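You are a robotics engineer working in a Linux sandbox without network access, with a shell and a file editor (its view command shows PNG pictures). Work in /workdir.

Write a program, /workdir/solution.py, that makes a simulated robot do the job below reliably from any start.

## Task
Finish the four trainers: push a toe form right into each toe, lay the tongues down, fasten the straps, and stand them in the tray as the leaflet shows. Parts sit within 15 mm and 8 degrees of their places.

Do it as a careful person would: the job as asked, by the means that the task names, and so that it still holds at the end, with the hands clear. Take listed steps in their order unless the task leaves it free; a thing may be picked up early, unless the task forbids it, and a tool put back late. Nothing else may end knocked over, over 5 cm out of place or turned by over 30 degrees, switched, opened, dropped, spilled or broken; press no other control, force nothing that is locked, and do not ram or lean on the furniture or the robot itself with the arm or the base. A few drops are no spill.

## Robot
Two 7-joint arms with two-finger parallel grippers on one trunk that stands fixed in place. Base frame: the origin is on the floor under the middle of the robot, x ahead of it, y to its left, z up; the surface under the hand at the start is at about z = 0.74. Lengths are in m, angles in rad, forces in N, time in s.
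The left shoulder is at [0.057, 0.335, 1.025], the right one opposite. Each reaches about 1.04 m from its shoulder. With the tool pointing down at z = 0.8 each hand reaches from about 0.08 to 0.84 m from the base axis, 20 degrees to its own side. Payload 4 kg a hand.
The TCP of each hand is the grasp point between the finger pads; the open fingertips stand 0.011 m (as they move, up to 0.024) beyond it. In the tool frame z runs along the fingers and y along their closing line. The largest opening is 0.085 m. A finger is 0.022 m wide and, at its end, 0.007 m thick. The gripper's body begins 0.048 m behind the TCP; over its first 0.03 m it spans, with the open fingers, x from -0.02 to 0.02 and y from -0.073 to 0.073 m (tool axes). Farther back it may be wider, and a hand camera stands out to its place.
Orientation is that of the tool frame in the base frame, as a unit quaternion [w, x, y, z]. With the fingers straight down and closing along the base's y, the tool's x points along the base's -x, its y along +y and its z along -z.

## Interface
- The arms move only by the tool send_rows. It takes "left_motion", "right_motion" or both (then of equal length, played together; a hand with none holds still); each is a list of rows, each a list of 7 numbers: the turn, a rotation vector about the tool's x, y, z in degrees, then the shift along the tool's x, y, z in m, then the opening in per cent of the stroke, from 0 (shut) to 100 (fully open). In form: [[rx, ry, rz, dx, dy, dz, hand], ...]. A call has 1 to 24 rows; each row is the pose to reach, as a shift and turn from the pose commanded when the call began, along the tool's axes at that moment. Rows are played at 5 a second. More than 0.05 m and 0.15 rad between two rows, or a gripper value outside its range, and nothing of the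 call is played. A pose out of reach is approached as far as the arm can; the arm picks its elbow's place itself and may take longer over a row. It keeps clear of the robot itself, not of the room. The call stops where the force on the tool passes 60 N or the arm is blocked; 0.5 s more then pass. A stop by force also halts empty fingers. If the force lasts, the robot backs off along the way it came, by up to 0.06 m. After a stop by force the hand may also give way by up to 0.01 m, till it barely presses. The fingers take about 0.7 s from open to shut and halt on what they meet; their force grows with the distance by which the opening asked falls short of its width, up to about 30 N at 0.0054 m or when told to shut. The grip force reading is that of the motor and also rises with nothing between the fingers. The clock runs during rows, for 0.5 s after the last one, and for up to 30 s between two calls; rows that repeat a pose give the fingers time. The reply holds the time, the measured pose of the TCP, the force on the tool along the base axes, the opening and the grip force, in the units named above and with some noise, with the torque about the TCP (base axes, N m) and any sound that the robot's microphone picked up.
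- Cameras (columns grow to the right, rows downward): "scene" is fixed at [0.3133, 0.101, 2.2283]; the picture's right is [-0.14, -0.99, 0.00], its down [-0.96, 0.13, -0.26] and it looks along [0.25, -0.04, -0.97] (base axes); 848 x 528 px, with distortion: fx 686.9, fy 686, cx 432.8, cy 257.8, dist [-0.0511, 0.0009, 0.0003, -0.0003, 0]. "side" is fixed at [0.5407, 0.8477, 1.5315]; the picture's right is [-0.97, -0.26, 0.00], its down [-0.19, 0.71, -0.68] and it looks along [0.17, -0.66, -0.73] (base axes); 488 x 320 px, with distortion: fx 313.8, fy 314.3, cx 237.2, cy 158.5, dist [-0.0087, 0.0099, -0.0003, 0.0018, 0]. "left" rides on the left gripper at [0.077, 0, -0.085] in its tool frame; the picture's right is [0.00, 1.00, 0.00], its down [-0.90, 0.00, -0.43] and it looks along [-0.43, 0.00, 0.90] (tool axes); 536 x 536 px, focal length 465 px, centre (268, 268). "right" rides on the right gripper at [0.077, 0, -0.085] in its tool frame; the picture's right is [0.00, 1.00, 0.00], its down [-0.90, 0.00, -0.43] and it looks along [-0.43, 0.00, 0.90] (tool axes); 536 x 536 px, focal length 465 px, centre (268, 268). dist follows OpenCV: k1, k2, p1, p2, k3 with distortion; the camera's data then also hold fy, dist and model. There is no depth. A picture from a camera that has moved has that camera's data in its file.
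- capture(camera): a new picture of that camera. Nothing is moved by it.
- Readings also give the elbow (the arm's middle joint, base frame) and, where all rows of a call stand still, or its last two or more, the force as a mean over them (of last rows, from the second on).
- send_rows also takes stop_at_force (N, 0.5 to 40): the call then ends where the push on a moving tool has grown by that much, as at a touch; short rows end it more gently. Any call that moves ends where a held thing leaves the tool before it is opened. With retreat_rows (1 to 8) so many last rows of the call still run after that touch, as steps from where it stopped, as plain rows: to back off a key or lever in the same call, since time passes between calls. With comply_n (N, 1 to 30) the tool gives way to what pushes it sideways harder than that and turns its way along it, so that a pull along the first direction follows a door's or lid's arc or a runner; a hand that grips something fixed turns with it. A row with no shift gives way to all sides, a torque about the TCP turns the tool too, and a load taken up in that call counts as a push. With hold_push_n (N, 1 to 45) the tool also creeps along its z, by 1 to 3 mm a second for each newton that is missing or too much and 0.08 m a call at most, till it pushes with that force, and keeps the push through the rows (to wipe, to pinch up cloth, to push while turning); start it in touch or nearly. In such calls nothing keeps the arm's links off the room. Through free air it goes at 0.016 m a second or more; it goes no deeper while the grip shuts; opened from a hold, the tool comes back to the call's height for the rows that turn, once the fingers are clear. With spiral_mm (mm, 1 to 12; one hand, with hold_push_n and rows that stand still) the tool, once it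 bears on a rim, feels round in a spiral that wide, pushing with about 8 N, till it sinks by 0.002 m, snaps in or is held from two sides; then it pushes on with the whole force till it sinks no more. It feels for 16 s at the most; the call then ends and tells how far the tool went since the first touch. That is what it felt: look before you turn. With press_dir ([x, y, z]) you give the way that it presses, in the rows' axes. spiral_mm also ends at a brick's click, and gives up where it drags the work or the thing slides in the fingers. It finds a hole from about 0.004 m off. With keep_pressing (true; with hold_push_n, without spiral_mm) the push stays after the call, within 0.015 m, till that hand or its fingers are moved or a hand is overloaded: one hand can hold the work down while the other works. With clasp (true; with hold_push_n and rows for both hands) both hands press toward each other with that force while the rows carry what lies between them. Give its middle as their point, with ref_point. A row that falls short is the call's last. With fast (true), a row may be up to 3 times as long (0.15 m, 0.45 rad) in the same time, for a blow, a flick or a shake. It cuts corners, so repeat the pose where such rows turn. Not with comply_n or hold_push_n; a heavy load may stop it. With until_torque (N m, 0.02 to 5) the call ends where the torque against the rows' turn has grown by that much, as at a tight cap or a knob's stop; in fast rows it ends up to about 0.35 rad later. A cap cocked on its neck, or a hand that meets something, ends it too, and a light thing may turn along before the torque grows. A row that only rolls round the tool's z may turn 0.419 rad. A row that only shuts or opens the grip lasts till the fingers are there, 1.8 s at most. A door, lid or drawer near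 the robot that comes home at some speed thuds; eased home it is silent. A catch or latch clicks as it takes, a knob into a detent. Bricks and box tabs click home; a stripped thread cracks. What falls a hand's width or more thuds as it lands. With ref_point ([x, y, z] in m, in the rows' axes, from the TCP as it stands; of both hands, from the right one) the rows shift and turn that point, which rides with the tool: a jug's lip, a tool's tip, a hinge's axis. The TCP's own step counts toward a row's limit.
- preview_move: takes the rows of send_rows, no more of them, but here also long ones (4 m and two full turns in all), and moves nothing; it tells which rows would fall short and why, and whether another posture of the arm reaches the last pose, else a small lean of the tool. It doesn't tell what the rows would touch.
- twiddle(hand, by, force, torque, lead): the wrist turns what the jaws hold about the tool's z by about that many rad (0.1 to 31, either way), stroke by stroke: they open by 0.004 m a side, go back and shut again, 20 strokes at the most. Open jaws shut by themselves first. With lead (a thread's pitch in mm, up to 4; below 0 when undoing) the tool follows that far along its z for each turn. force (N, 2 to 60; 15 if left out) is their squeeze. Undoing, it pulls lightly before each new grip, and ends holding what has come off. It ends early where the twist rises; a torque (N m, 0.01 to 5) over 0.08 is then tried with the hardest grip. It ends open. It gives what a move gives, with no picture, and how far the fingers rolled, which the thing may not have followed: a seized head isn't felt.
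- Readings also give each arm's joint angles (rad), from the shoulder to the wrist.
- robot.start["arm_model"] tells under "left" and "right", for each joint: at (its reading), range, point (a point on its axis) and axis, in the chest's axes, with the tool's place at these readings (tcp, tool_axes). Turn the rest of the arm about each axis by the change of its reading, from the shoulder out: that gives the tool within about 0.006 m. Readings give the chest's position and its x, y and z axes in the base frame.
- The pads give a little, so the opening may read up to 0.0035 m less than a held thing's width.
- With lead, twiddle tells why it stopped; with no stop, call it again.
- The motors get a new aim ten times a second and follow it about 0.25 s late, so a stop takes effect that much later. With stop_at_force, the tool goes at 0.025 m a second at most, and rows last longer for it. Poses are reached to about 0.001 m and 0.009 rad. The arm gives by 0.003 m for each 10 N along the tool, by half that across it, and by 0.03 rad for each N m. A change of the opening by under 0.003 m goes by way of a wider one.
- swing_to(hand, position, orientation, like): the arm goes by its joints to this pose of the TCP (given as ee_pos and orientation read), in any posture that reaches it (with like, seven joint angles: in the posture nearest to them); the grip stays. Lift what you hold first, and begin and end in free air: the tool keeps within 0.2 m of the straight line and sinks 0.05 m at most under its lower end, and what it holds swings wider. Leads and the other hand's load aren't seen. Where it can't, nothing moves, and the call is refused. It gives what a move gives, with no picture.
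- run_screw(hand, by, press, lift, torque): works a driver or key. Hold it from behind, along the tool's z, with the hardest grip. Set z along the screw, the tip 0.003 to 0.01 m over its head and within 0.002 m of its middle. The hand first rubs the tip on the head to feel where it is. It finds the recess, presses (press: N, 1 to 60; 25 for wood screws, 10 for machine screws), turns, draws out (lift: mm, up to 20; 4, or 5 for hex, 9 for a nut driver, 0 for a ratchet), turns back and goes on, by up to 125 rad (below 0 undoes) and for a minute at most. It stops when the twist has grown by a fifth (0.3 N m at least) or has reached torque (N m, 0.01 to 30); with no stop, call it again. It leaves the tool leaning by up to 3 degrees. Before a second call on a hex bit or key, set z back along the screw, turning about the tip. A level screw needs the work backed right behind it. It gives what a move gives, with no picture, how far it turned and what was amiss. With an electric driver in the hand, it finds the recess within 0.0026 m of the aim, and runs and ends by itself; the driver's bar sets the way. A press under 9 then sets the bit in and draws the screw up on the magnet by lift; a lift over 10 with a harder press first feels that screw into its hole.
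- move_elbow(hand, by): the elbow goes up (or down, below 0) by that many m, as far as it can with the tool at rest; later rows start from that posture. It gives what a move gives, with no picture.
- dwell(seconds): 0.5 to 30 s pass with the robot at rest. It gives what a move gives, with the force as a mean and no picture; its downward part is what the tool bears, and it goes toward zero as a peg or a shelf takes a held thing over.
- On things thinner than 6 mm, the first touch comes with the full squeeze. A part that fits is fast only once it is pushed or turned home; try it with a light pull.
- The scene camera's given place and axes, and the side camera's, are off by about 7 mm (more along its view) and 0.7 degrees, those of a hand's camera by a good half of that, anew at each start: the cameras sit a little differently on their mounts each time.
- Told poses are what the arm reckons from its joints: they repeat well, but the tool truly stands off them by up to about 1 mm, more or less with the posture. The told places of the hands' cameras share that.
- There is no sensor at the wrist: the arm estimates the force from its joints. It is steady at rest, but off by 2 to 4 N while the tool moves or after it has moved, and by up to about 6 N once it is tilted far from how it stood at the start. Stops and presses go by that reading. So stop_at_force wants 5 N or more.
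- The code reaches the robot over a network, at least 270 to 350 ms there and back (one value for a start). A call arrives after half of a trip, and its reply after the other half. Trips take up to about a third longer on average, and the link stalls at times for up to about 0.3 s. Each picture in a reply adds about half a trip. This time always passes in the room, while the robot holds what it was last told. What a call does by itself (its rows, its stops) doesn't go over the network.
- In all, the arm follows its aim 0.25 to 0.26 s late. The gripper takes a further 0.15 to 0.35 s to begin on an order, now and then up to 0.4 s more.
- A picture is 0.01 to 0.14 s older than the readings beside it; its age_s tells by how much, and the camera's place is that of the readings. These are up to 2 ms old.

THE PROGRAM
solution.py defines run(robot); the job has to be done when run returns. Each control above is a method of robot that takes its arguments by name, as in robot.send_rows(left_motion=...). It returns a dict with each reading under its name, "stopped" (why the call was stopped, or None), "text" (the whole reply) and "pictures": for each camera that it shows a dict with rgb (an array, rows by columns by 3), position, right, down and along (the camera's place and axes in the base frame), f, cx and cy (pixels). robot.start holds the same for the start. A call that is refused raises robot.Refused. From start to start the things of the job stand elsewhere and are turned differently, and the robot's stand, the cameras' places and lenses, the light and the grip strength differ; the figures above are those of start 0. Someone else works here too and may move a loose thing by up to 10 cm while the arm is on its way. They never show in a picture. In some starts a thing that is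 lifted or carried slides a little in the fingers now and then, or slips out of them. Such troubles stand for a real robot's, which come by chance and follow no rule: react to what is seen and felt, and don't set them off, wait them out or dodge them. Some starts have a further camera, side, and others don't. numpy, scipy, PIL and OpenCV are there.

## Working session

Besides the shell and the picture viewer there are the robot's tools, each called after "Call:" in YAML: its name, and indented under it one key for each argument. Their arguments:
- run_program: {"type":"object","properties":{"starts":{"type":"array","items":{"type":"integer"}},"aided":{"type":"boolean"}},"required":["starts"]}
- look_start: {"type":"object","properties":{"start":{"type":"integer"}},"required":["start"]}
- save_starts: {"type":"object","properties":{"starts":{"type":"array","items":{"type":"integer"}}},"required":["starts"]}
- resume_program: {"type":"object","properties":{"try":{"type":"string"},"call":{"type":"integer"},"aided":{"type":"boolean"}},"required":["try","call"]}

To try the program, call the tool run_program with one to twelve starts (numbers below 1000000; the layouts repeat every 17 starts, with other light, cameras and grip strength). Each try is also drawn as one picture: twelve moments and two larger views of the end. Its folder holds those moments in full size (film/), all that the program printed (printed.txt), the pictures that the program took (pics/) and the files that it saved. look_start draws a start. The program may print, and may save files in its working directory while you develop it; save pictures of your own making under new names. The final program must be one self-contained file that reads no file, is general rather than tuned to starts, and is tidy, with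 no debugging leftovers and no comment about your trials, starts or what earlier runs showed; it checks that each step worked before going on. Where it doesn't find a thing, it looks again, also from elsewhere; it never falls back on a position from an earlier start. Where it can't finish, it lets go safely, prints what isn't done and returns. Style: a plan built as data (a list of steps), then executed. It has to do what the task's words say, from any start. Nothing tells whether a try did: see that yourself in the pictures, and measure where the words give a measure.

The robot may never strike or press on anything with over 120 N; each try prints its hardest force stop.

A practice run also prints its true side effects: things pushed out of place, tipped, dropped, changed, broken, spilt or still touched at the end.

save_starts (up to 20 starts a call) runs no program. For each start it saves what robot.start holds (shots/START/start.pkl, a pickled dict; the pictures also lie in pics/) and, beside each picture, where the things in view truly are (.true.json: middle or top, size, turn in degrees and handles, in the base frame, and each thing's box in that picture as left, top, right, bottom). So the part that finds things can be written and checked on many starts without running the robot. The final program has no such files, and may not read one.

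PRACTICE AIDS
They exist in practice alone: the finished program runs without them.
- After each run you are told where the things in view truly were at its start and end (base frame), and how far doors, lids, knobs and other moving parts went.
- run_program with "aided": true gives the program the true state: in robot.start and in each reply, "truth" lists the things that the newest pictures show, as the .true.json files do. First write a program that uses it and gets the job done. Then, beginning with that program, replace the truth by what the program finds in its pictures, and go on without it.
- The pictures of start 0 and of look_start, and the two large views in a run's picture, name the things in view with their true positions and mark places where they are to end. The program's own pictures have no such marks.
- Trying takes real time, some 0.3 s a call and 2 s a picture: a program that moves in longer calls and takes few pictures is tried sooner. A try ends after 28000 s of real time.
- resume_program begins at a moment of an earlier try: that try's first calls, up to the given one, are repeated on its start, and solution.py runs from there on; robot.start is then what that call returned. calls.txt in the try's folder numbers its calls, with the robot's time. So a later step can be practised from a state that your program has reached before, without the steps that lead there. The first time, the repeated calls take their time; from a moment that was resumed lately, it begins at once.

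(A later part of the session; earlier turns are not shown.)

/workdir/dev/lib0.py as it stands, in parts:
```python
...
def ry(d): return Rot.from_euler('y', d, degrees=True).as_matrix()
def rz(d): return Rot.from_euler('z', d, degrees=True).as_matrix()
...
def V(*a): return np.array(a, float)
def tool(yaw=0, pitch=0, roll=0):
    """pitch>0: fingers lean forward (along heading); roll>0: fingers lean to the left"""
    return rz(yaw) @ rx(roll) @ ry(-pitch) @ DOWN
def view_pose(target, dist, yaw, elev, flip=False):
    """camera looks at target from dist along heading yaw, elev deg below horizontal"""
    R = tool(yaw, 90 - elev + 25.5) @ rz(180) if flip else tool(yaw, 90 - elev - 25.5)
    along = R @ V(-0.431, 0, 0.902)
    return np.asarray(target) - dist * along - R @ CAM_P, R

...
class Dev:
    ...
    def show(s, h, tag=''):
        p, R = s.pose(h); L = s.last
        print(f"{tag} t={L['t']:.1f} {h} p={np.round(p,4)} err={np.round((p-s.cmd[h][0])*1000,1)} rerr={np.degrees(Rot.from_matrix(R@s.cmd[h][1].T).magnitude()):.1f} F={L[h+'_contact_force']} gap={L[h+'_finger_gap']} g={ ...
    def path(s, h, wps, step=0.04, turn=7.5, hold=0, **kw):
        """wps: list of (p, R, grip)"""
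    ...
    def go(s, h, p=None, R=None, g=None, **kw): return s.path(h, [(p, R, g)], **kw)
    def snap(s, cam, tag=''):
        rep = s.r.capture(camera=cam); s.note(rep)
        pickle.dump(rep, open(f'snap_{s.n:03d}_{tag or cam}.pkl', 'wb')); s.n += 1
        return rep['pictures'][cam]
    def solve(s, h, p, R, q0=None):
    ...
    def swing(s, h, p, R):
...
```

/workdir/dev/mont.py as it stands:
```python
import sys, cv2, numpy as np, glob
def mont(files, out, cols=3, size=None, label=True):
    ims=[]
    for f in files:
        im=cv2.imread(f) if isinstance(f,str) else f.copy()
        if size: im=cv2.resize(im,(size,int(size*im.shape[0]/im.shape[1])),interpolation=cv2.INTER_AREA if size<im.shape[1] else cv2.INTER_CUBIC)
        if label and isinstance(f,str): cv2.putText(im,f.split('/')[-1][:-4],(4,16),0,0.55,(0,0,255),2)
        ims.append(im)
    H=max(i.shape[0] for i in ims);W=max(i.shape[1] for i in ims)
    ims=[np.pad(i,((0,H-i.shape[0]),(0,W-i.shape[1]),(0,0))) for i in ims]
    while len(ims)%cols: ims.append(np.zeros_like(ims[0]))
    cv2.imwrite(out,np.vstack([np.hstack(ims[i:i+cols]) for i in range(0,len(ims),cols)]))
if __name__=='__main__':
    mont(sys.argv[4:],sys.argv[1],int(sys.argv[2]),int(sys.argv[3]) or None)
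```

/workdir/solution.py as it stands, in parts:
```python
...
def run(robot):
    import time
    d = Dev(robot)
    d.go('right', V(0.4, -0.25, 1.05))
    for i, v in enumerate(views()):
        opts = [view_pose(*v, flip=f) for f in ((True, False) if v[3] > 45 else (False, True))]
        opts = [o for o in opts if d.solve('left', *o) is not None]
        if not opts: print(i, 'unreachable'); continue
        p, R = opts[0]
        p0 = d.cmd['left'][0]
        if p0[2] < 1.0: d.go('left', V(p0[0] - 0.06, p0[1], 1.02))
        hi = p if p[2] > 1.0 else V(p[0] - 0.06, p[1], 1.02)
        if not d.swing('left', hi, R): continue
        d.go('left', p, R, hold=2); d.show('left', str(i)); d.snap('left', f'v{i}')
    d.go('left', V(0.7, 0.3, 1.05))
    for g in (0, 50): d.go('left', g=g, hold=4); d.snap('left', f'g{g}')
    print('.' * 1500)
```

View /workdir/v/a.png

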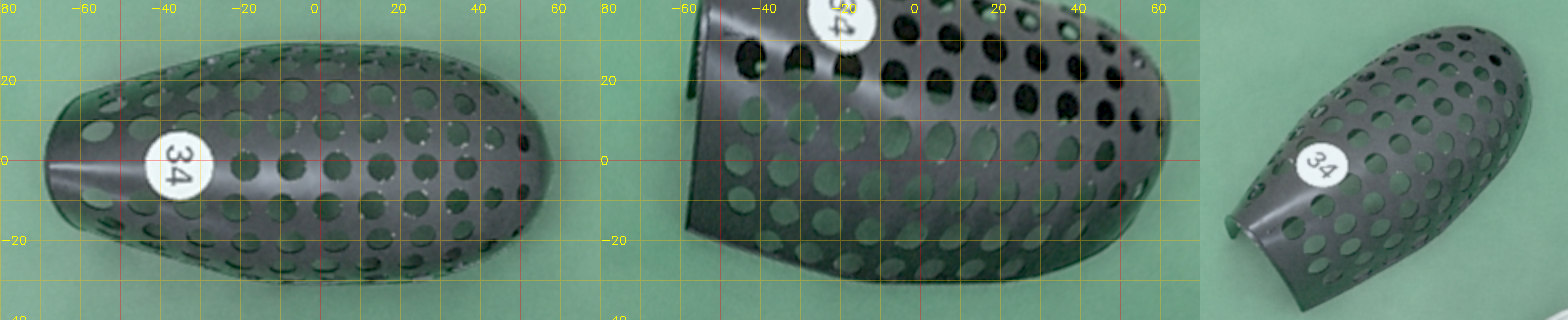

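View /workdir/runs/004_start9/film.png

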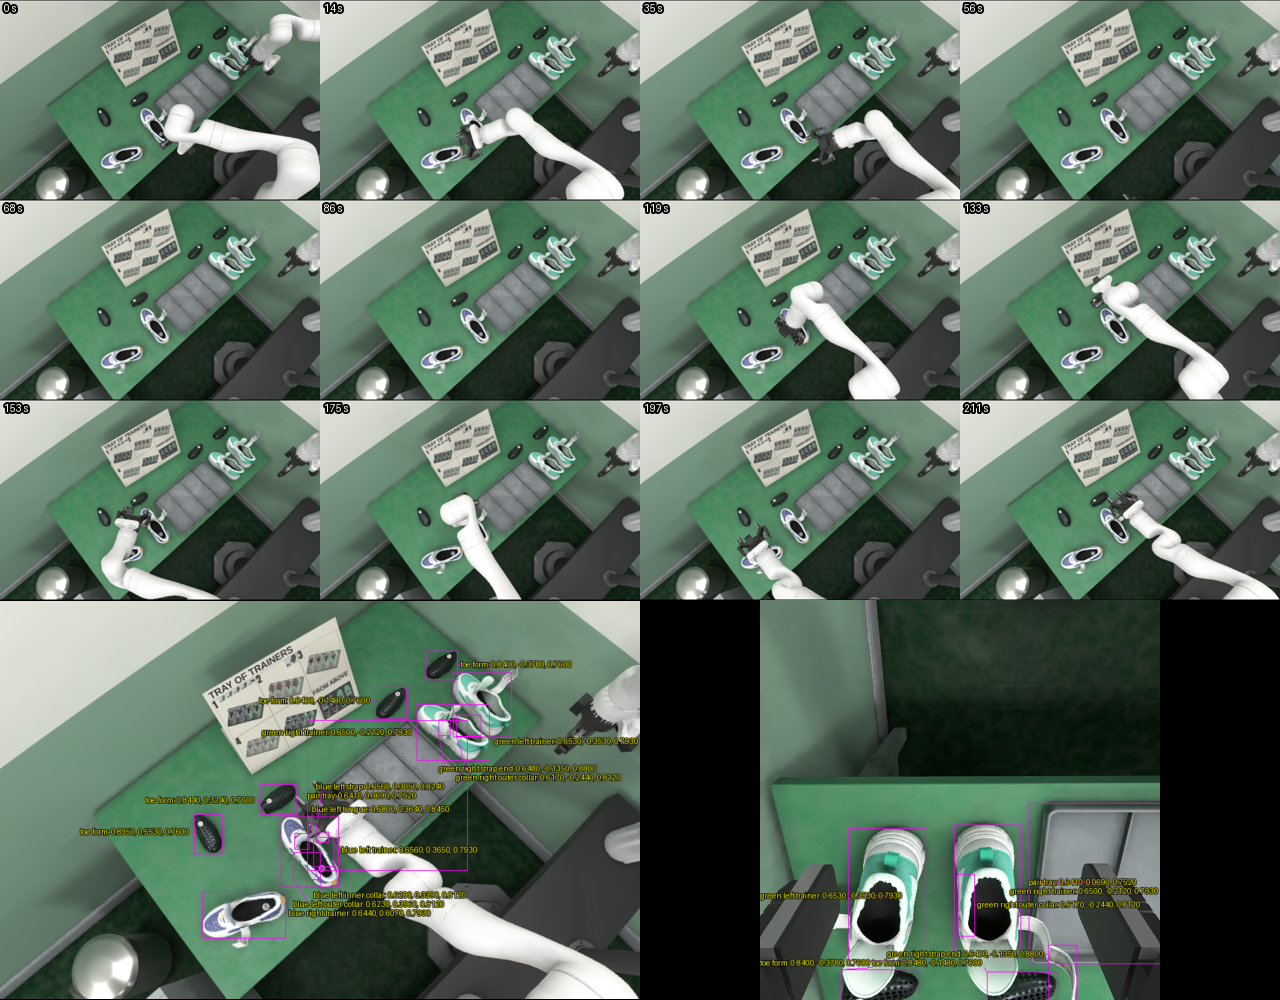

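```bash
cd /workdir/dev && cat >> lib0.py <<'EOF'
    def frame(s, name, near=None):
        ts = [t for t in s.things if t['name'] == name] or [s.truth[name]]
        t = ts[0] if near is None else min(ts, key=lambda t: np.linalg.norm(np.array(t['centre'][:2]) - near[:2]))
        return V(t['centre'][0], t['centre'][1], 0.74), rz(t['yaw'] + 90), t
    def rel(s, shoe, tag=''):
        o, S, t = s.frame(shoe + ' trainer'); f = s.frame('toe form', o)[2]
        parts = {k['name'][len(shoe) + 1:]: k['now'] for k in s.things if k['name'].startswith(shoe) and 'now' in k}
        print('     ', tag, 'shoe', t['centre'], t['yaw'], t['tilt'], 'form', np.round(S.T @ (np.array(f['centre']) - o) * 1000), f['yaw'] - t['yaw'], f['tilt'], parts)
def ext(gap): return 0.011 + math.sqrt(0.05715 ** 2 - (gap / 2 - 0.005) ** 2) * 0.95 - 0.0431 * 0.95
def mm(*a): return np.array(a, float) / 1000
FLIP = rz(180)
EOF
cat > e4.py <<'EOF'

def run(robot):
    d = Dev(robot); h = 'left'; N = 'blue left'
    o, S, _ = d.frame(N + ' trainer'); fo, F, _ = d.frame('toe form', V(0.977, 0.515))
    p, R = view_pose(o + V(-0.02, 0, 0.08), 0.36, 65, 35, True)
    d.swing('right', p + V(0, 0, 0.1), R); d.go('right', p, R)
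    G = tool(0, 45) @ FLIP; g = mm(-55, 0, 26)
    p = fo + F @ g; R = F @ G
    d.swing(h, p + V(-0.15, 0, 0.25), R)
    d.path(h, [(p + V(-0.03, 0, 0.06), R, 80), (p, R, 80)], step=0.03); d.show(h)
    d.go(h, g=0, hold=2); d.show(h, 'grip'); d.snap(h); print(d.frame('toe form', fo)[2])
    d.path(h, [(p + V(-0.02, 0, 0.1), R, None), (p + V(-0.1, 0, 0.25), R, None)]); d.show(h)
    def at(xn, zn, th):
        Fr = S @ ry(th); c = o + S @ mm(xn, 0, zn) - Fr @ mm(57.5, 0, 0)
        return c + Fr @ g, Fr @ G, None
    d.path(h, [at(0, 190, 45), at(-5, 95, 50)]); d.show(h); d.snap(h); d.snap('right'); d.rel(N)
    for w in [(-5, 60, 50), (8, 42, 50), (22, 28, 45), (32, 27, 35), (43, 26, 25)]:
        d.path(h, [at(*w)], step=0.005, turn=3); d.show(h, str(w)); d.rel(N)
    d.snap(h); d.snap('right')
    d.go(h, g=d.last['left_finger_gap'] / 0.085 * 100 + 10, hold=3); d.show(h, 'open'); d.rel(N)
    d.go(h, d.cmd[h][0] + V(-0.01, 0, 0.06), step=0.01); d.snap(h); d.snap('right'); d.rel(N)
    R = S @ tool(0, 0) @ FLIP
    d.go(h, o + S @ mm(-76, 0, 150), R, 0, hold=3)
    for w in [(-76, 100), (-76, 85), (-76, 74), (-60, 72), (-45, 72), (-30, 72), (-22, 72), (-16, 72), (-10, 72), (-4, 72)]:
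        d.go(h, o + S @ mm(w[0], 0, w[1]), R, step=0.004); d.show(h, str(w)); d.rel(N)
    d.snap(h); d.snap('right')
    d.path(h, [(o + S @ mm(-25, 0, 75), R, 0), (o + S @ mm(-40, 0, 190), R, 0)], step=0.02); d.rel(N)
    print('.' * 1500)
EOF
sed -i "s/print('.' \* 1500)/print(' ' * 1500 + '.')/" e4.py; cat lib0.py e4.py > ../solution.py
cat > last.sh <<'EOF'
#!/bin/bash
# last.sh cols size : prints the newest run's log, makes v/a.png of its snaps
cd /workdir; R=$(ls -d runs/* | tail -1); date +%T; echo $R; grep -v '^ *\.$' $R/printed.txt | grep -v '  like ' | sed 's/stop=None \[\]//' | cut -c1-230
python3 - <<PY
import sys; sys.path.insert(0,'dev')
from mont import *
import pickle
ims=[]
for f in sorted(glob.glob('$R/snap_*.pkl')):
    im=list(pickle.load(open(f,'rb'))['pictures'].values())[0]['rgb'][:,:,::-1]
    im=(255*(im/255)**0.75).astype(np.uint8).copy()
    cv2.putText(im,f.split('snap_')[-1][:-4],(5,30),0,1,(0,0,255),2); ims.append(im)
if ims: mont(ims,'v/a.png',${1:-4},${2:-400})
PY
EOF
chmod +x last.sh
```

```text
(no output)
```

Call:
run_program:
  starts: [5]
  aided: true

```text
start 5: the program ran to its end; ended at 67 s after 35 calls; force stops 0; side effects: none; picture: runs/005_start5/film.png
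truly, at the start (base frame, m): pair tray middle [0.714, 0.081, 0.752], turned -89.0 degrees; blue left trainer middle [0.696, 0.362, 0.793], turned -86.0 degrees; toe form middle [0.977, 0.515, 0.76], turned -78.0 degrees; blue right trainer middle [0.679, 0.487, 0.793], turned -91.0 degrees; toe form middle [0.892, 0.302, 0.76], turned -179.0 degrees; green left trainer middle [0.697, -0.377, 0.793], turned -111.0 degrees; toe form middle [0.879, -0.202, 0.76], turned -4.0 degrees; green right trainer middle [0.688, -0.221, 0.793], turned -96.0 degrees; toe form middle [0.914, -0.356, 0.76], turned 147.0 degrees; green right strap end middle [0.7, -0.144, 0.88], turned to 68.8 degrees (shut 0.0, open 70.0); blue left strap end middle [0.704, 0.286, 0.88], turned to 68.8 degrees (shut 0.0, open 70.0); green right inner collar middle [0.657, -0.189, 0.812], turned to -0.0 degrees (shut 0.0, open 28.0); blue left inner collar middle [0.663, 0.332, 0.812], turned to -0.0 degrees (shut 0.0, open 28.0); green right strap middle [0.698, -0.162, 0.824], turned to 86.0 degrees (shut 0.0, open 88.0); green right outer collar middle [0.651, -0.246, 0.812], turned to -0.0 degrees (shut 0.0, open 28.0); blue left strap middle [0.703, 0.303, 0.824], turned to 86.0 degrees (shut 0.0, open 88.0)
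truly, at the end (base frame, m): pair tray middle [0.714, 0.081, 0.752], turned -89.0 degrees; blue left trainer middle [0.711, 0.362, 0.793], turned -87.0 degrees; toe form middle [0.761, 0.365, 0.783], turned -86.0 degrees; blue right trainer middle [0.679, 0.487, 0.793], turned -91.0 degrees; toe form middle [0.892, 0.302, 0.76], turned -179.0 degrees; green left trainer middle [0.697, -0.377, 0.793], turned -111.0 degrees; toe form middle [0.879, -0.202, 0.76], turned -4.0 degrees; green right trainer middle [0.688, -0.221, 0.793], turned -96.0 degrees; toe form middle [0.914, -0.356, 0.76], turned 147.0 degrees; blue left strap end middle [0.718, 0.284, 0.879], turned to 69.7 degrees (shut 0.0, open 70.0); blue left tongue middle [0.734, 0.364, 0.845], turned to 59.9 degrees (shut 0.0, open 75.0); blue left inner collar middle [0.678, 0.333, 0.812], turned to -0.0 degrees (shut 0.0, open 28.0); blue left outer collar middle [0.674, 0.39, 0.812], turned to -0.0 degrees (shut 0.0, open 28.0); blue left strap middle [0.716, 0.303, 0.824], turned to 87.1 degrees (shut 0.0, open 88.0); blue right outer collar middle [0.644, 0.459, 0.812], turned to -0.0 degrees (shut 0.0, open 28.0); blue right tongue middle [0.703, 0.486, 0.845], turned to 60.0 degrees (shut 0.0, open 75.0)
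truly, parts that move: green right strap end turns from 0 (shut) to 70 (open) degrees: 68.8 at the start, 68.8 to 68.8 on the way, 68.8 at the end; blue left strap end turns from 0 (shut) to 70 (open) degrees: 68.8 at the start, 68.8 to 69.7 on the way, 69.7 at the end; green right inner collar turns from 0 (shut) to 28 (open) degrees: -0 at the start, -0 to -0 on the way, -0 at the end; blue left inner collar turns from 0 (shut) to 28 (open) degrees: -0 at the start, -0 to 12.5 on the way, -0 at the end; green right strap turns from 0 (shut) to 88 (open) degrees: 86 at the start, 86 to 86 on the way, 86 at the end; green right outer collar turns from 0 (shut) to 28 (open) degrees: -0 at the start, -0 to -0 on the way, -0 at the end; blue left strap turns from 0 (shut) to 88 (open) degrees: 86 at the start, 86 to 87.1 on the way, 87.1 at the end; blue left outer collar turns from 0 (shut) to 28 (open) degrees: -0 at the start, -0 to 7.3 on the way, -0 at the end
0.6793 0.3614 0.8117] err=[-0.7  0.5 -0.3] rerr=0.4 F=[-1.0, -0.6, -0.4] gap=0.0 g=17.8 stop=None []
       shoe [0.699, 0.361, 0.793] -86.0 0 form [50.  1. 43.] 1.0 1 {'inner collar': -0.0, 'outer collar': -0.0, 'tongue': 59.9, 'strap': 86.7, 'strap end': 69.4}
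(-10, 72) t=61.2 left p=[0.6845 0.3623 0.8117] err=[-1.5  1.  -0.3] rerr=0.5 F=[-1.6, -0.9, 0.1] gap=0.0 g=11.9 stop=None []
       shoe [0.704, 0.362, 0.793] -87.0 0 form [50.  0. 43.] 1.0 1 {'inner collar': -0.0, 'outer collar': -0.0, 'tongue': 59.9, 'strap': 87.1, 'strap end': 69.7}
(-4, 72) t=62.7 left p=[0.6914 0.3626 0.8114] err=[-0.6  0.9 -0.6] rerr=0.4 F=[-1.4, -1.0, 1.0] gap=0.0 g=12.1 stop=None []
       shoe [0.711, 0.362, 0.793] -87.0 0 form [50.  0. 43.] 1.0 1 {'inner collar': -0.0, 'outer collar': -0.0, 'tongue': 59.9, 'strap': 87.1, 'strap end': 69.7}
       shoe [0.711, 0.362, 0.793] -87.0 0 form [50.  0. 43.] 1.0 1 {'strap end': 69.7, 'tongue': 59.9, 'inner collar': -0.0, 'outer collar': -0.0, 'strap': 87.1}
                                                                                                                                                                                                                                                                                                                                                                                                                                                                                                                                                                                                                                                                                                                                                                                                                                                                                                                                                                                                                                                                                                                                                                                                                                                                                                                                                                                                                                                                                                                                                            .
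```

```bash
/workdir/dev/last.sh 5 380
```

```text
14:30:26
runs/005_start5
   refused it found no way there; nothing moved
 t=15.0 left p=[0.9233 0.503  0.7659] err=[ 0.1 -0.6 -0.1] rerr=0.2 F=[-1.8, -1.1, -1.7] gap=0.0684 g=0.1 
grip t=17.2 left p=[0.9232 0.5039 0.7655] err=[-0.   0.3 -0.5] rerr=0.1 F=[-1.4, -1.2, -1.3] gap=0.0367 g=21.2 
{'name': 'toe form', 'centre': [0.977, 0.515, 0.76], 'size': [0.059, 0.115, 0.04], 'yaw': -78.0, 'tilt': 0, 'foot_top_z': [0.74, 0.78]}
 t=21.1 left p=[0.8231 0.5033 1.0161] err=[-0.1 -0.3  0.1] rerr=0.1 F=[-0.4, 0.7, -2.8] gap=0.0367 g=21.7 
 t=24.1 left p=[0.6396 0.3582 0.9378] err=[ 0.9  0.2 -0.1] rerr=0.4 F=[0.0, 0.6, 1.0] gap=0.0367 g=21.9 
       shoe [0.696, 0.362, 0.793] -86.0 0 form [-26.  -1. 152.] 0.0 50 {'strap end': 68.8, 'tongue': 60.0, 'inner collar': -0.0, 'outer collar': -0.0, 'strap': 86.0}
(-5, 60, 50) t=27.6 left p=[0.6391 0.3578 0.9027] err=[ 0.4 -0.2 -0.2] rerr=0.3 F=[1.3, 0.0, 1.5] gap=0.0367 g=22.1 
       shoe [0.696, 0.362, 0.793] -86.0 0 form [-26.  -1. 118.] 0.0 49 {'inner collar': 10.0, 'outer collar': 3.2, 'strap end': 68.8, 'tongue': 60.0, 'strap': 86.0}
(8, 42, 50) t=29.5 left p=[0.6519 0.3589 0.8842] err=[ 0.2 -0.  -0.7] rerr=0.2 F=[-0.5, 0.2, 1.8] gap=0.0367 g=21.8 
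       shoe [0.696, 0.362, 0.793] -86.0 0 form [-13.  -1.  99.] 0.0 50 {'tongue': 60.0, 'inner collar': 12.5, 'outer collar': 7.3, 'strap end': 68.9, 'strap': 86.1}
(22, 28, 45) t=31.3 left p=[0.6576 0.3585 0.8656] err=[ 0.7 -0.8 -0.3] rerr=0.3 F=[1.8, 0.9, -0.7] gap=0.0367 g=21.9 
       shoe [0.698, 0.361, 0.793] -85.0 0 form [-6. -0. 82.] -1.0 46 {'inner collar': 7.2, 'outer collar': 4.5, 'tongue': 60.0, 'strap': 86.2, 'strap end': 68.9}
(32, 27, 35) t=33.2 left p=[0.6515 0.3576 0.8528] err=[ 0.6 -1.2 -0. ] rerr=0.2 F=[-0.1, 0.1, -1.0] gap=0.0367 g=22.0 
       shoe [0.697, 0.361, 0.793] -85.0 0 form [-4. -1. 76.] -1.0 36 {'inner collar': 6.5, 'outer collar': 3.2, 'tongue': 60.0, 'strap': 86.2, 'strap end': 69.0}
   SHORT [ 0.0013 -0.0002  0.0091] ["left joints allow a turn about the tool's z of: [4.014, -4.014]", 'the right upper arm leant on something, up to 10 N', 'stops so far: 1']
(43, 26, 25) t=35.0 left p=[0.6494 0.3585 0.8462] err=[0. 0. 0.] rerr=0.0 F=[-2.0, -0.3, 12.2] gap=0.0364 g=22.3 
       shoe [0.698, 0.361, 0.793] -85.0 0 form [-2.  0. 72.] -1.0 31 {'outer collar': -0.0, 'inner collar': -0.0, 'tongue': 60.0, 'strap': 86.2, 'strap end': 69.0}
open t=38.7 left p=[0.6495 0.3586 0.847 ] err=[0.1 0.1 0.8] rerr=0.0 F=[-0.2, -1.2, 1.6] gap=0.0452 g=0.2 
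       shoe [0.698, 0.361, 0.793] -86.0 0 form [-10.   2.  57.] 0.0 18 {'inner collar': -0.0, 'outer collar': 7.1, 'tongue': 60.0, 'strap': 86.3, 'strap end': 69.0}
   SHORT [-0.0007 -0.0003 -0.0091] ["left joints allow a turn about the tool's z of: [4.014, -3.84]", 'the right upper arm leant on something, up to 9 N', 'stops so far: 1']
       shoe [0.698, 0.361, 0.793] -86.0 0 form [-10.   2.  57.] 0.0 18 {'outer collar': -0.0, 'inner collar': -0.0, 'tongue': 59.9, 'strap end': 69.0, 'strap': 86.3}
(-76, 100) t=48.6 left p=[0.6197 0.358  0.8396] err=[-0.5  1.3 -0.4] rerr=0.4 F=[-0.3, -1.0, 0.4] gap=0.0 g=18.0 
       shoe [0.698, 0.361, 0.793] -86.0 0 form [-10.   2.  57.] 0.0 18 {'outer collar': -0.0, 'inner collar': -0.0, 'tongue': 59.9, 'strap': 86.5, 'strap end': 69.2}
(-76, 85) t=50.3 left p=[0.6199 0.3575 0.8248] err=[-0.3  0.8 -0.2] rerr=0.4 F=[0.7, 0.5, 0.6] gap=0.0 g=17.3 
       shoe [0.698, 0.361, 0.793] -86.0 0 form [-10.   2.  57.] 0.0 18 {'outer collar': -0.0, 'inner collar': -0.0, 'strap': 86.5, 'tongue': 59.9, 'strap end': 69.2}
(-76, 74) t=51.8 left p=[0.6203 0.3575 0.8156] err=[0.1 0.8 1.6] rerr=0.4 F=[1.1, -0.5, 3.5] gap=0.0 g=17.8 
       shoe [0.697, 0.361, 0.793] -86.0 0 form [-9.  2. 57.] 0.0 18 {'inner collar': -0.0, 'outer collar': -0.0, 'strap': 86.6, 'tongue': 59.9, 'strap end': 69.3}
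(-60, 72) t=53.7 left p=[0.6348 0.3588 0.8117] err=[-1.3  1.  -0.3] rerr=0.5 F=[-0.5, 0.2, 0.3] gap=0.0 g=17.8 
       shoe [0.698, 0.361, 0.793] -86.0 0 form [ 2.  3. 53.] 2.0 14 {'outer collar': -0.0, 'inner collar': -0.0, 'strap': 86.7, 'tongue': 59.9, 'strap end': 69.3}
(-45, 72) t=55.5 left p=[0.6504 0.36   0.812 ] err=[-0.7  1.1  0. ] rerr=0.4 F=[0.3, -0.5, 0.8] gap=0.0 g=17.7 
       shoe [0.699, 0.361, 0.793] -86.0 0 form [20.  3. 42.] 1.0 2 {'outer collar': -0.0, 'inner collar': -0.0, 'tongue': 59.9, 'strap': 86.7, 'strap end': 69.4}
(-30, 72) t=57.2 left p=[0.6657 0.3612 0.8122] err=[-0.4  1.3  0.2] rerr=0.4 F=[-0.5, 0.0, 0.3] gap=0.0 g=18.3 
       shoe [0.699, 0.361, 0.793] -86.0 0 form [36.  2. 42.] 0.0 0 {'outer collar': -0.0, 'inner collar': -0.0, 'tongue': 59.9, 'strap': 86.7, 'strap end': 69.4}
(-22, 72) t=58.7 left p=[0.6726 0.3615 0.8117] err=[-1.5  1.  -0.3] rerr=0.4 F=[0.3, 0.1, -0.2] gap=0.0 g=17.5 
       shoe [0.699, 0.361, 0.793] -86.0 0 form [43.  2. 43.] 0.0 0 {'outer collar': -0.0, 'inner collar': -0.0, 'tongue': 59.9, 'strap': 86.7, 'strap end': 69.4}
(-16, 72) t=60.0 left p=[0.6793 0.3614 0.8117] err=[-0.7  0.5 -0.3] rerr=0.4 F=[-1.0, -0.6, -0.4] gap=0.0 g=17.8 
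       shoe [0.699, 0.361, 0.793] -86.0 0 form [50.  1. 43.] 1.0 1 {'inner collar': -0.0, 'outer collar': -0.0, 'tongue': 59.9, 'strap': 86.7, 'strap end': 69.4}
(-10, 72) t=61.2 left p=[0.6845 0.3623 0.8117] err=[-1.5  1.  -0.3] rerr=0.5 F=[-1.6, -0.9, 0.1] gap=0.0 g=11.9 
       shoe [0.704, 0.362, 0.793] -87.0 0 form [50.  0. 43.] 1.0 1 {'inner collar': -0.0, 'outer collar': -0.0, 'tongue': 59.9, 'strap': 87.1, 'strap end': 69.7}
(-4, 72) t=62.7 left p=[0.6914 0.3626 0.8114] err=[-0.6  0.9 -0.6] rerr=0.4 F=[-1.4, -1.0, 1.0] gap=0.0 g=12.1 
       shoe [0.711, 0.362, 0.793] -87.0 0 form [50.  0. 43.] 1.0 1 {'inner collar': -0.0, 'outer collar': -0.0, 'tongue': 59.9, 'strap': 87.1, 'strap end': 69.7}
       shoe [0.711, 0.362, 0.793] -87.0 0 form [50.  0. 43.] 1.0 1 {'strap end': 69.7, 'tongue': 59.9, 'inner collar': -0.0, 'outer collar': -0.0, 'strap': 87.1}
```

View /workdir/v/a.png

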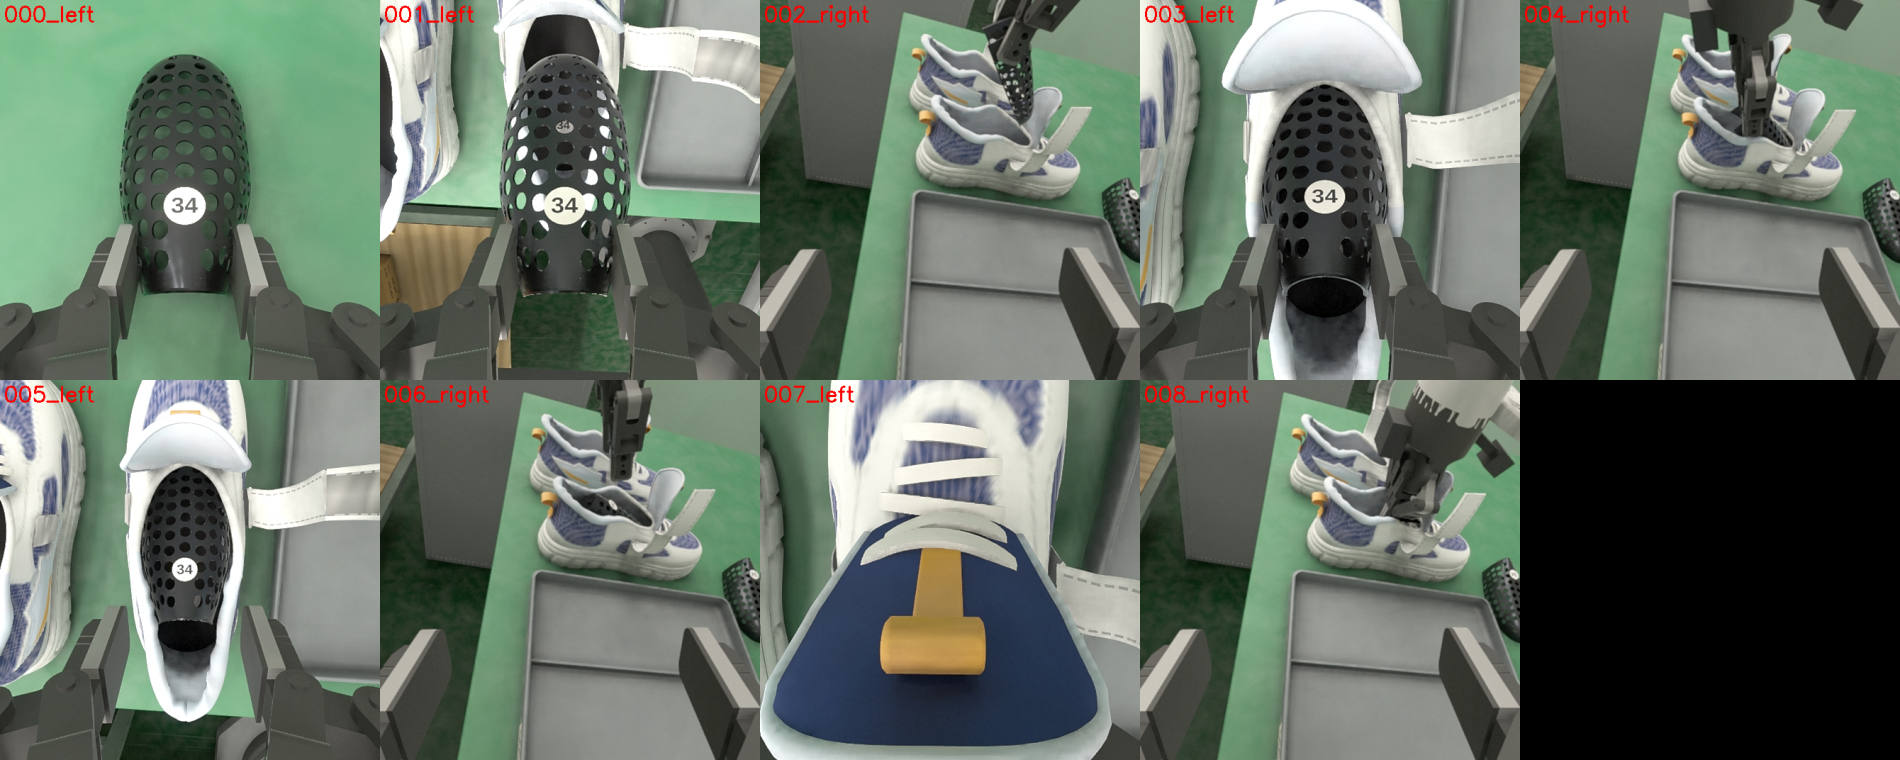

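```bash
cd /workdir/dev && python3 - <<'EOF'
s=open('lib0.py').read()
s=s.replace("""[l for l in L['text'].split('\\n') if 'sound' in l or 'heard' in l])""","""[l for l in L['text'].split('\\n') if not l.startswith(('left_', 'right_', 'chest', 't:', 'stops so')) and 'joints allow' not in l])""")
s=s.replace("""f['tilt'], parts)""","""f['tilt'], [parts.get(k) for k in ('tongue', 'strap', 'strap end', 'inner collar', 'outer collar')])""")
open('lib0.py','w').write(s)
EOF
cat > e5.py <<'EOF'

def run(robot):
    d = Dev(robot); h = 'left'; N = 'blue left'
    d.snap('scene'); d.snap('left')
    o, S, _ = d.frame(N + ' trainer')
    p, R = view_pose(o + V(0, 0, 0.09), 0.40, 25, 15, False)
    d.go('right', d.cmd['right'][0] + V(-0.1, 0, 0.1)); d.swing('right', p, R); d.show('right')
    R = S @ tool(90, 0) @ FLIP
    d.go(h, o + S @ mm(-50, 0, 190), R, 0)
    d.go(h, o + S @ mm(-50, 0, 76), R, 0, step=0.02); d.show(h)
    for g, z in ((50, 74), (70, 72), (80, 71), (90, 70), (100, 69)):
        d.go(h, o + S @ mm(-50, 0, z), R, g, hold=3); d.show(h, str(g)); d.rel(N)
    d.snap('right')
    d.go(h, o + S @ mm(-50, 0, 80), R, 0, hold=3)
    d.go(h, o + S @ mm(-50, 0, 200), R, 0)
    o, S, _ = d.frame(N + ' trainer')
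    R = S @ tool(0, 10) @ FLIP
    def tip(x, y, z, R, gap=0): return o + S @ mm(x, y, z) - R[:, 2] * ext(gap), R, gap / 0.085 * 100
    d.path(h, [tip(55, 0, 180, R), tip(55, 0, 125, R)]); d.show(h)
    for a in (100, 120, 135, 145, 152, 156):
        c, s = math.cos(math.radians(a)), math.sin(math.radians(a))
        d.path(h, [tip(31 + 55 * c + 5 * s + 11, 0, 68 + 55 * s - 5 * c + 2, R)], step=0.006); d.show(h, str(a)); d.rel(N)
    d.path(h, [tip(0, 0, 190, R)]); d.snap('right'); d.rel(N)
    R = S @ tool(0, 0) @ FLIP
    d.path(h, [tip(3, -108, 190, R), tip(3, -108, 100, R)]); d.show(h); d.rel(N)
    for y, z in ((-80, 100), (-60, 102), (-40, 102), (-20, 100), (0, 98), (20, 98), (35, 94), (48, 80), (50, 55), (46, 55), (42, 55)):
        d.path(h, [tip(3, y, z, R)], step=0.006); d.show(h, str((y, z)))
        if y in (-40, 0, 35, 42): d.snap('right')
        d.rel(N)
    d.path(h, [tip(3, 55, 55, R), tip(3, 55, 180, R)], step=0.02); d.snap('right'); d.rel(N)
    print(' ' * 1500 + '.')
EOF
cat lib0.py e5.py > ../solution.py
```

```text
(no output)
```

Call:
resume_program:
  try: "005_start5"
  call: 35
  aided: true

```text
refused: call: 1 to 34 in that try
```

```bash
/workdir/dev/last.sh 5 380
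```

```text
14:30:50
runs/005_start5
   refused it found no way there; nothing moved
 t=15.0 left p=[0.9233 0.503  0.7659] err=[ 0.1 -0.6 -0.1] rerr=0.2 F=[-1.8, -1.1, -1.7] gap=0.0684 g=0.1 
grip t=17.2 left p=[0.9232 0.5039 0.7655] err=[-0.   0.3 -0.5] rerr=0.1 F=[-1.4, -1.2, -1.3] gap=0.0367 g=21.2 
{'name': 'toe form', 'centre': [0.977, 0.515, 0.76], 'size': [0.059, 0.115, 0.04], 'yaw': -78.0, 'tilt': 0, 'foot_top_z': [0.74, 0.78]}
 t=21.1 left p=[0.8231 0.5033 1.0161] err=[-0.1 -0.3  0.1] rerr=0.1 F=[-0.4, 0.7, -2.8] gap=0.0367 g=21.7 
 t=24.1 left p=[0.6396 0.3582 0.9378] err=[ 0.9  0.2 -0.1] rerr=0.4 F=[0.0, 0.6, 1.0] gap=0.0367 g=21.9 
       shoe [0.696, 0.362, 0.793] -86.0 0 form [-26.  -1. 152.] 0.0 50 {'strap end': 68.8, 'tongue': 60.0, 'inner collar': -0.0, 'outer collar': -0.0, 'strap': 86.0}
(-5, 60, 50) t=27.6 left p=[0.6391 0.3578 0.9027] err=[ 0.4 -0.2 -0.2] rerr=0.3 F=[1.3, 0.0, 1.5] gap=0.0367 g=22.1 
       shoe [0.696, 0.362, 0.793] -86.0 0 form [-26.  -1. 118.] 0.0 49 {'inner collar': 10.0, 'outer collar': 3.2, 'strap end': 68.8, 'tongue': 60.0, 'strap': 86.0}
(8, 42, 50) t=29.5 left p=[0.6519 0.3589 0.8842] err=[ 0.2 -0.  -0.7] rerr=0.2 F=[-0.5, 0.2, 1.8] gap=0.0367 g=21.8 
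       shoe [0.696, 0.362, 0.793] -86.0 0 form [-13.  -1.  99.] 0.0 50 {'tongue': 60.0, 'inner collar': 12.5, 'outer collar': 7.3, 'strap end': 68.9, 'strap': 86.1}
(22, 28, 45) t=31.3 left p=[0.6576 0.3585 0.8656] err=[ 0.7 -0.8 -0.3] rerr=0.3 F=[1.8, 0.9, -0.7] gap=0.0367 g=21.9 
       shoe [0.698, 0.361, 0.793] -85.0 0 form [-6. -0. 82.] -1.0 46 {'inner collar': 7.2, 'outer collar': 4.5, 'tongue': 60.0, 'strap': 86.2, 'strap end': 68.9}
(32, 27, 35) t=33.2 left p=[0.6515 0.3576 0.8528] err=[ 0.6 -1.2 -0. ] rerr=0.2 F=[-0.1, 0.1, -1.0] gap=0.0367 g=22.0 
       shoe [0.697, 0.361, 0.793] -85.0 0 form [-4. -1. 76.] -1.0 36 {'inner collar': 6.5, 'outer collar': 3.2, 'tongue': 60.0, 'strap': 86.2, 'strap end': 69.0}
   SHORT [ 0.0013 -0.0002  0.0091] ["left joints allow a turn about the tool's z of: [4.014, -4.014]", 'the right upper arm leant on something, up to 10 N', 'stops so far: 1']
(43, 26, 25) t=35.0 left p=[0.6494 0.3585 0.8462] err=[0. 0. 0.] rerr=0.0 F=[-2.0, -0.3, 12.2] gap=0.0364 g=22.3 
       shoe [0.698, 0.361, 0.793] -85.0 0 form [-2.  0. 72.] -1.0 31 {'outer collar': -0.0, 'inner collar': -0.0, 'tongue': 60.0, 'strap': 86.2, 'strap end': 69.0}
open t=38.7 left p=[0.6495 0.3586 0.847 ] err=[0.1 0.1 0.8] rerr=0.0 F=[-0.2, -1.2, 1.6] gap=0.0452 g=0.2 
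       shoe [0.698, 0.361, 0.793] -86.0 0 form [-10.   2.  57.] 0.0 18 {'inner collar': -0.0, 'outer collar': 7.1, 'tongue': 60.0, 'strap': 86.3, 'strap end': 69.0}
   SHORT [-0.0007 -0.0003 -0.0091] ["left joints allow a turn about the tool's z of: [4.014, -3.84]", 'the right upper arm leant on something, up to 9 N', 'stops so far: 1']
       shoe [0.698, 0.361, 0.793] -86.0 0 form [-10.   2.  57.] 0.0 18 {'outer collar': -0.0, 'inner collar': -0.0, 'tongue': 59.9, 'strap end': 69.0, 'strap': 86.3}
(-76, 100) t=48.6 left p=[0.6197 0.358  0.8396] err=[-0.5  1.3 -0.4] rerr=0.4 F=[-0.3, -1.0, 0.4] gap=0.0 g=18.0 
       shoe [0.698, 0.361, 0.793] -86.0 0 form [-10.   2.  57.] 0.0 18 {'outer collar': -0.0, 'inner collar': -0.0, 'tongue': 59.9, 'strap': 86.5, 'strap end': 69.2}
(-76, 85) t=50.3 left p=[0.6199 0.3575 0.8248] err=[-0.3  0.8 -0.2] rerr=0.4 F=[0.7, 0.5, 0.6] gap=0.0 g=17.3 
       shoe [0.698, 0.361, 0.793] -86.0 0 form [-10.   2.  57.] 0.0 18 {'outer collar': -0.0, 'inner collar': -0.0, 'strap': 86.5, 'tongue': 59.9, 'strap end': 69.2}
(-76, 74) t=51.8 left p=[0.6203 0.3575 0.8156] err=[0.1 0.8 1.6] rerr=0.4 F=[1.1, -0.5, 3.5] gap=0.0 g=17.8 
       shoe [0.697, 0.361, 0.793] -86.0 0 form [-9.  2. 57.] 0.0 18 {'inner collar': -0.0, 'outer collar': -0.0, 'strap': 86.6, 'tongue': 59.9, 'strap end': 69.3}
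(-60, 72) t=53.7 left p=[0.6348 0.3588 0.8117] err=[-1.3  1.  -0.3] rerr=0.5 F=[-0.5, 0.2, 0.3] gap=0.0 g=17.8 
       shoe [0.698, 0.361, 0.793] -86.0 0 form [ 2.  3. 53.] 2.0 14 {'outer collar': -0.0, 'inner collar': -0.0, 'strap': 86.7, 'tongue': 59.9, 'strap end': 69.3}
(-45, 72) t=55.5 left p=[0.6504 0.36   0.812 ] err=[-0.7  1.1  0. ] rerr=0.4 F=[0.3, -0.5, 0.8] gap=0.0 g=17.7 
       shoe [0.699, 0.361, 0.793] -86.0 0 form [20.  3. 42.] 1.0 2 {'outer collar': -0.0, 'inner collar': -0.0, 'tongue': 59.9, 'strap': 86.7, 'strap end': 69.4}
(-30, 72) t=57.2 left p=[0.6657 0.3612 0.8122] err=[-0.4  1.3  0.2] rerr=0.4 F=[-0.5, 0.0, 0.3] gap=0.0 g=18.3 
       shoe [0.699, 0.361, 0.793] -86.0 0 form [36.  2. 42.] 0.0 0 {'outer collar': -0.0, 'inner collar': -0.0, 'tongue': 59.9, 'strap': 86.7, 'strap end': 69.4}
(-22, 72) t=58.7 left p=[0.6726 0.3615 0.8117] err=[-1.5  1.  -0.3] rerr=0.4 F=[0.3, 0.1, -0.2] gap=0.0 g=17.5 
       shoe [0.699, 0.361, 0.793] -86.0 0 form [43.  2. 43.] 0.0 0 {'outer collar': -0.0, 'inner collar': -0.0, 'tongue': 59.9, 'strap': 86.7, 'strap end': 69.4}
(-16, 72) t=60.0 left p=[0.6793 0.3614 0.8117] err=[-0.7  0.5 -0.3] rerr=0.4 F=[-1.0, -0.6, -0.4] gap=0.0 g=17.8 
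       shoe [0.699, 0.361, 0.793] -86.0 0 form [50.  1. 43.] 1.0 1 {'inner collar': -0.0, 'outer collar': -0.0, 'tongue': 59.9, 'strap': 86.7, 'strap end': 69.4}
(-10, 72) t=61.2 left p=[0.6845 0.3623 0.8117] err=[-1.5  1.  -0.3] rerr=0.5 F=[-1.6, -0.9, 0.1] gap=0.0 g=11.9 
       shoe [0.704, 0.362, 0.793] -87.0 0 form [50.  0. 43.] 1.0 1 {'inner collar': -0.0, 'outer collar': -0.0, 'tongue': 59.9, 'strap': 87.1, 'strap end': 69.7}
(-4, 72) t=62.7 left p=[0.6914 0.3626 0.8114] err=[-0.6  0.9 -0.6] rerr=0.4 F=[-1.4, -1.0, 1.0] gap=0.0 g=12.1 
       shoe [0.711, 0.362, 0.793] -87.0 0 form [50.  0. 43.] 1.0 1 {'inner collar': -0.0, 'outer collar': -0.0, 'tongue': 59.9, 'strap': 87.1, 'strap end': 69.7}
       shoe [0.711, 0.362, 0.793] -87.0 0 form [50.  0. 43.] 1.0 1 {'strap end': 69.7, 'tongue': 59.9, 'inner collar': -0.0, 'outer collar': -0.0, 'strap': 87.1}
```

View /workdir/v/a.png

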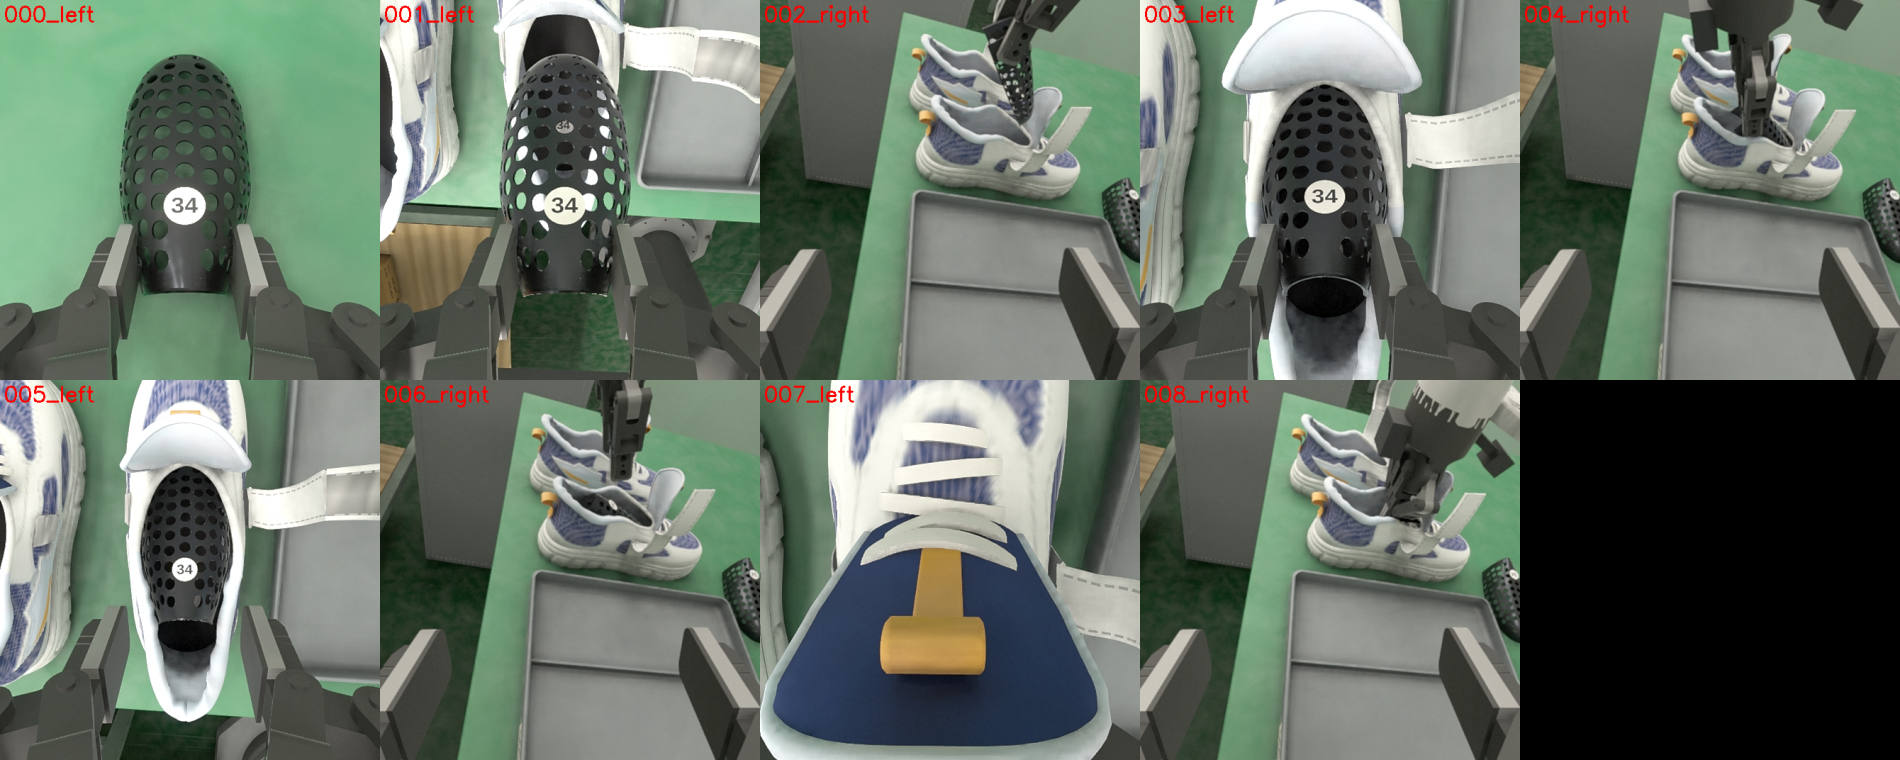

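```bash
cd /workdir/dev && sed -i "s/    d.snap('scene'); d.snap('left')/    d.go(h, d.cmd[h][0] + V(-0.015, 0, 0.003)); d.go(h, d.cmd[h][0] + V(-0.02, 0, 0.12)); d.snap('left')/" e5.py && cat lib0.py e5.py > ../solution.py; sed -i "s/sed 's\/stop=None \\\\\[\\\\\]\/\/'/sed 's\/stop=None\/\/;s\/ p=\\\\[[^]]*\\\\]\/\/;s\/ rerr=[0-9.]*\/\/'/" last.sh; sed -n 3p last.sh
```

```text
cd /workdir; R=$(ls -d runs/* | tail -1); date +%T; echo $R; grep -v '^ *\.$' $R/printed.txt | grep -v '  like ' | sed 's/stop=None//;s/ p=\[[^]]*\]//;s/ rerr=[0-9.]*//' | cut -c1-230
```

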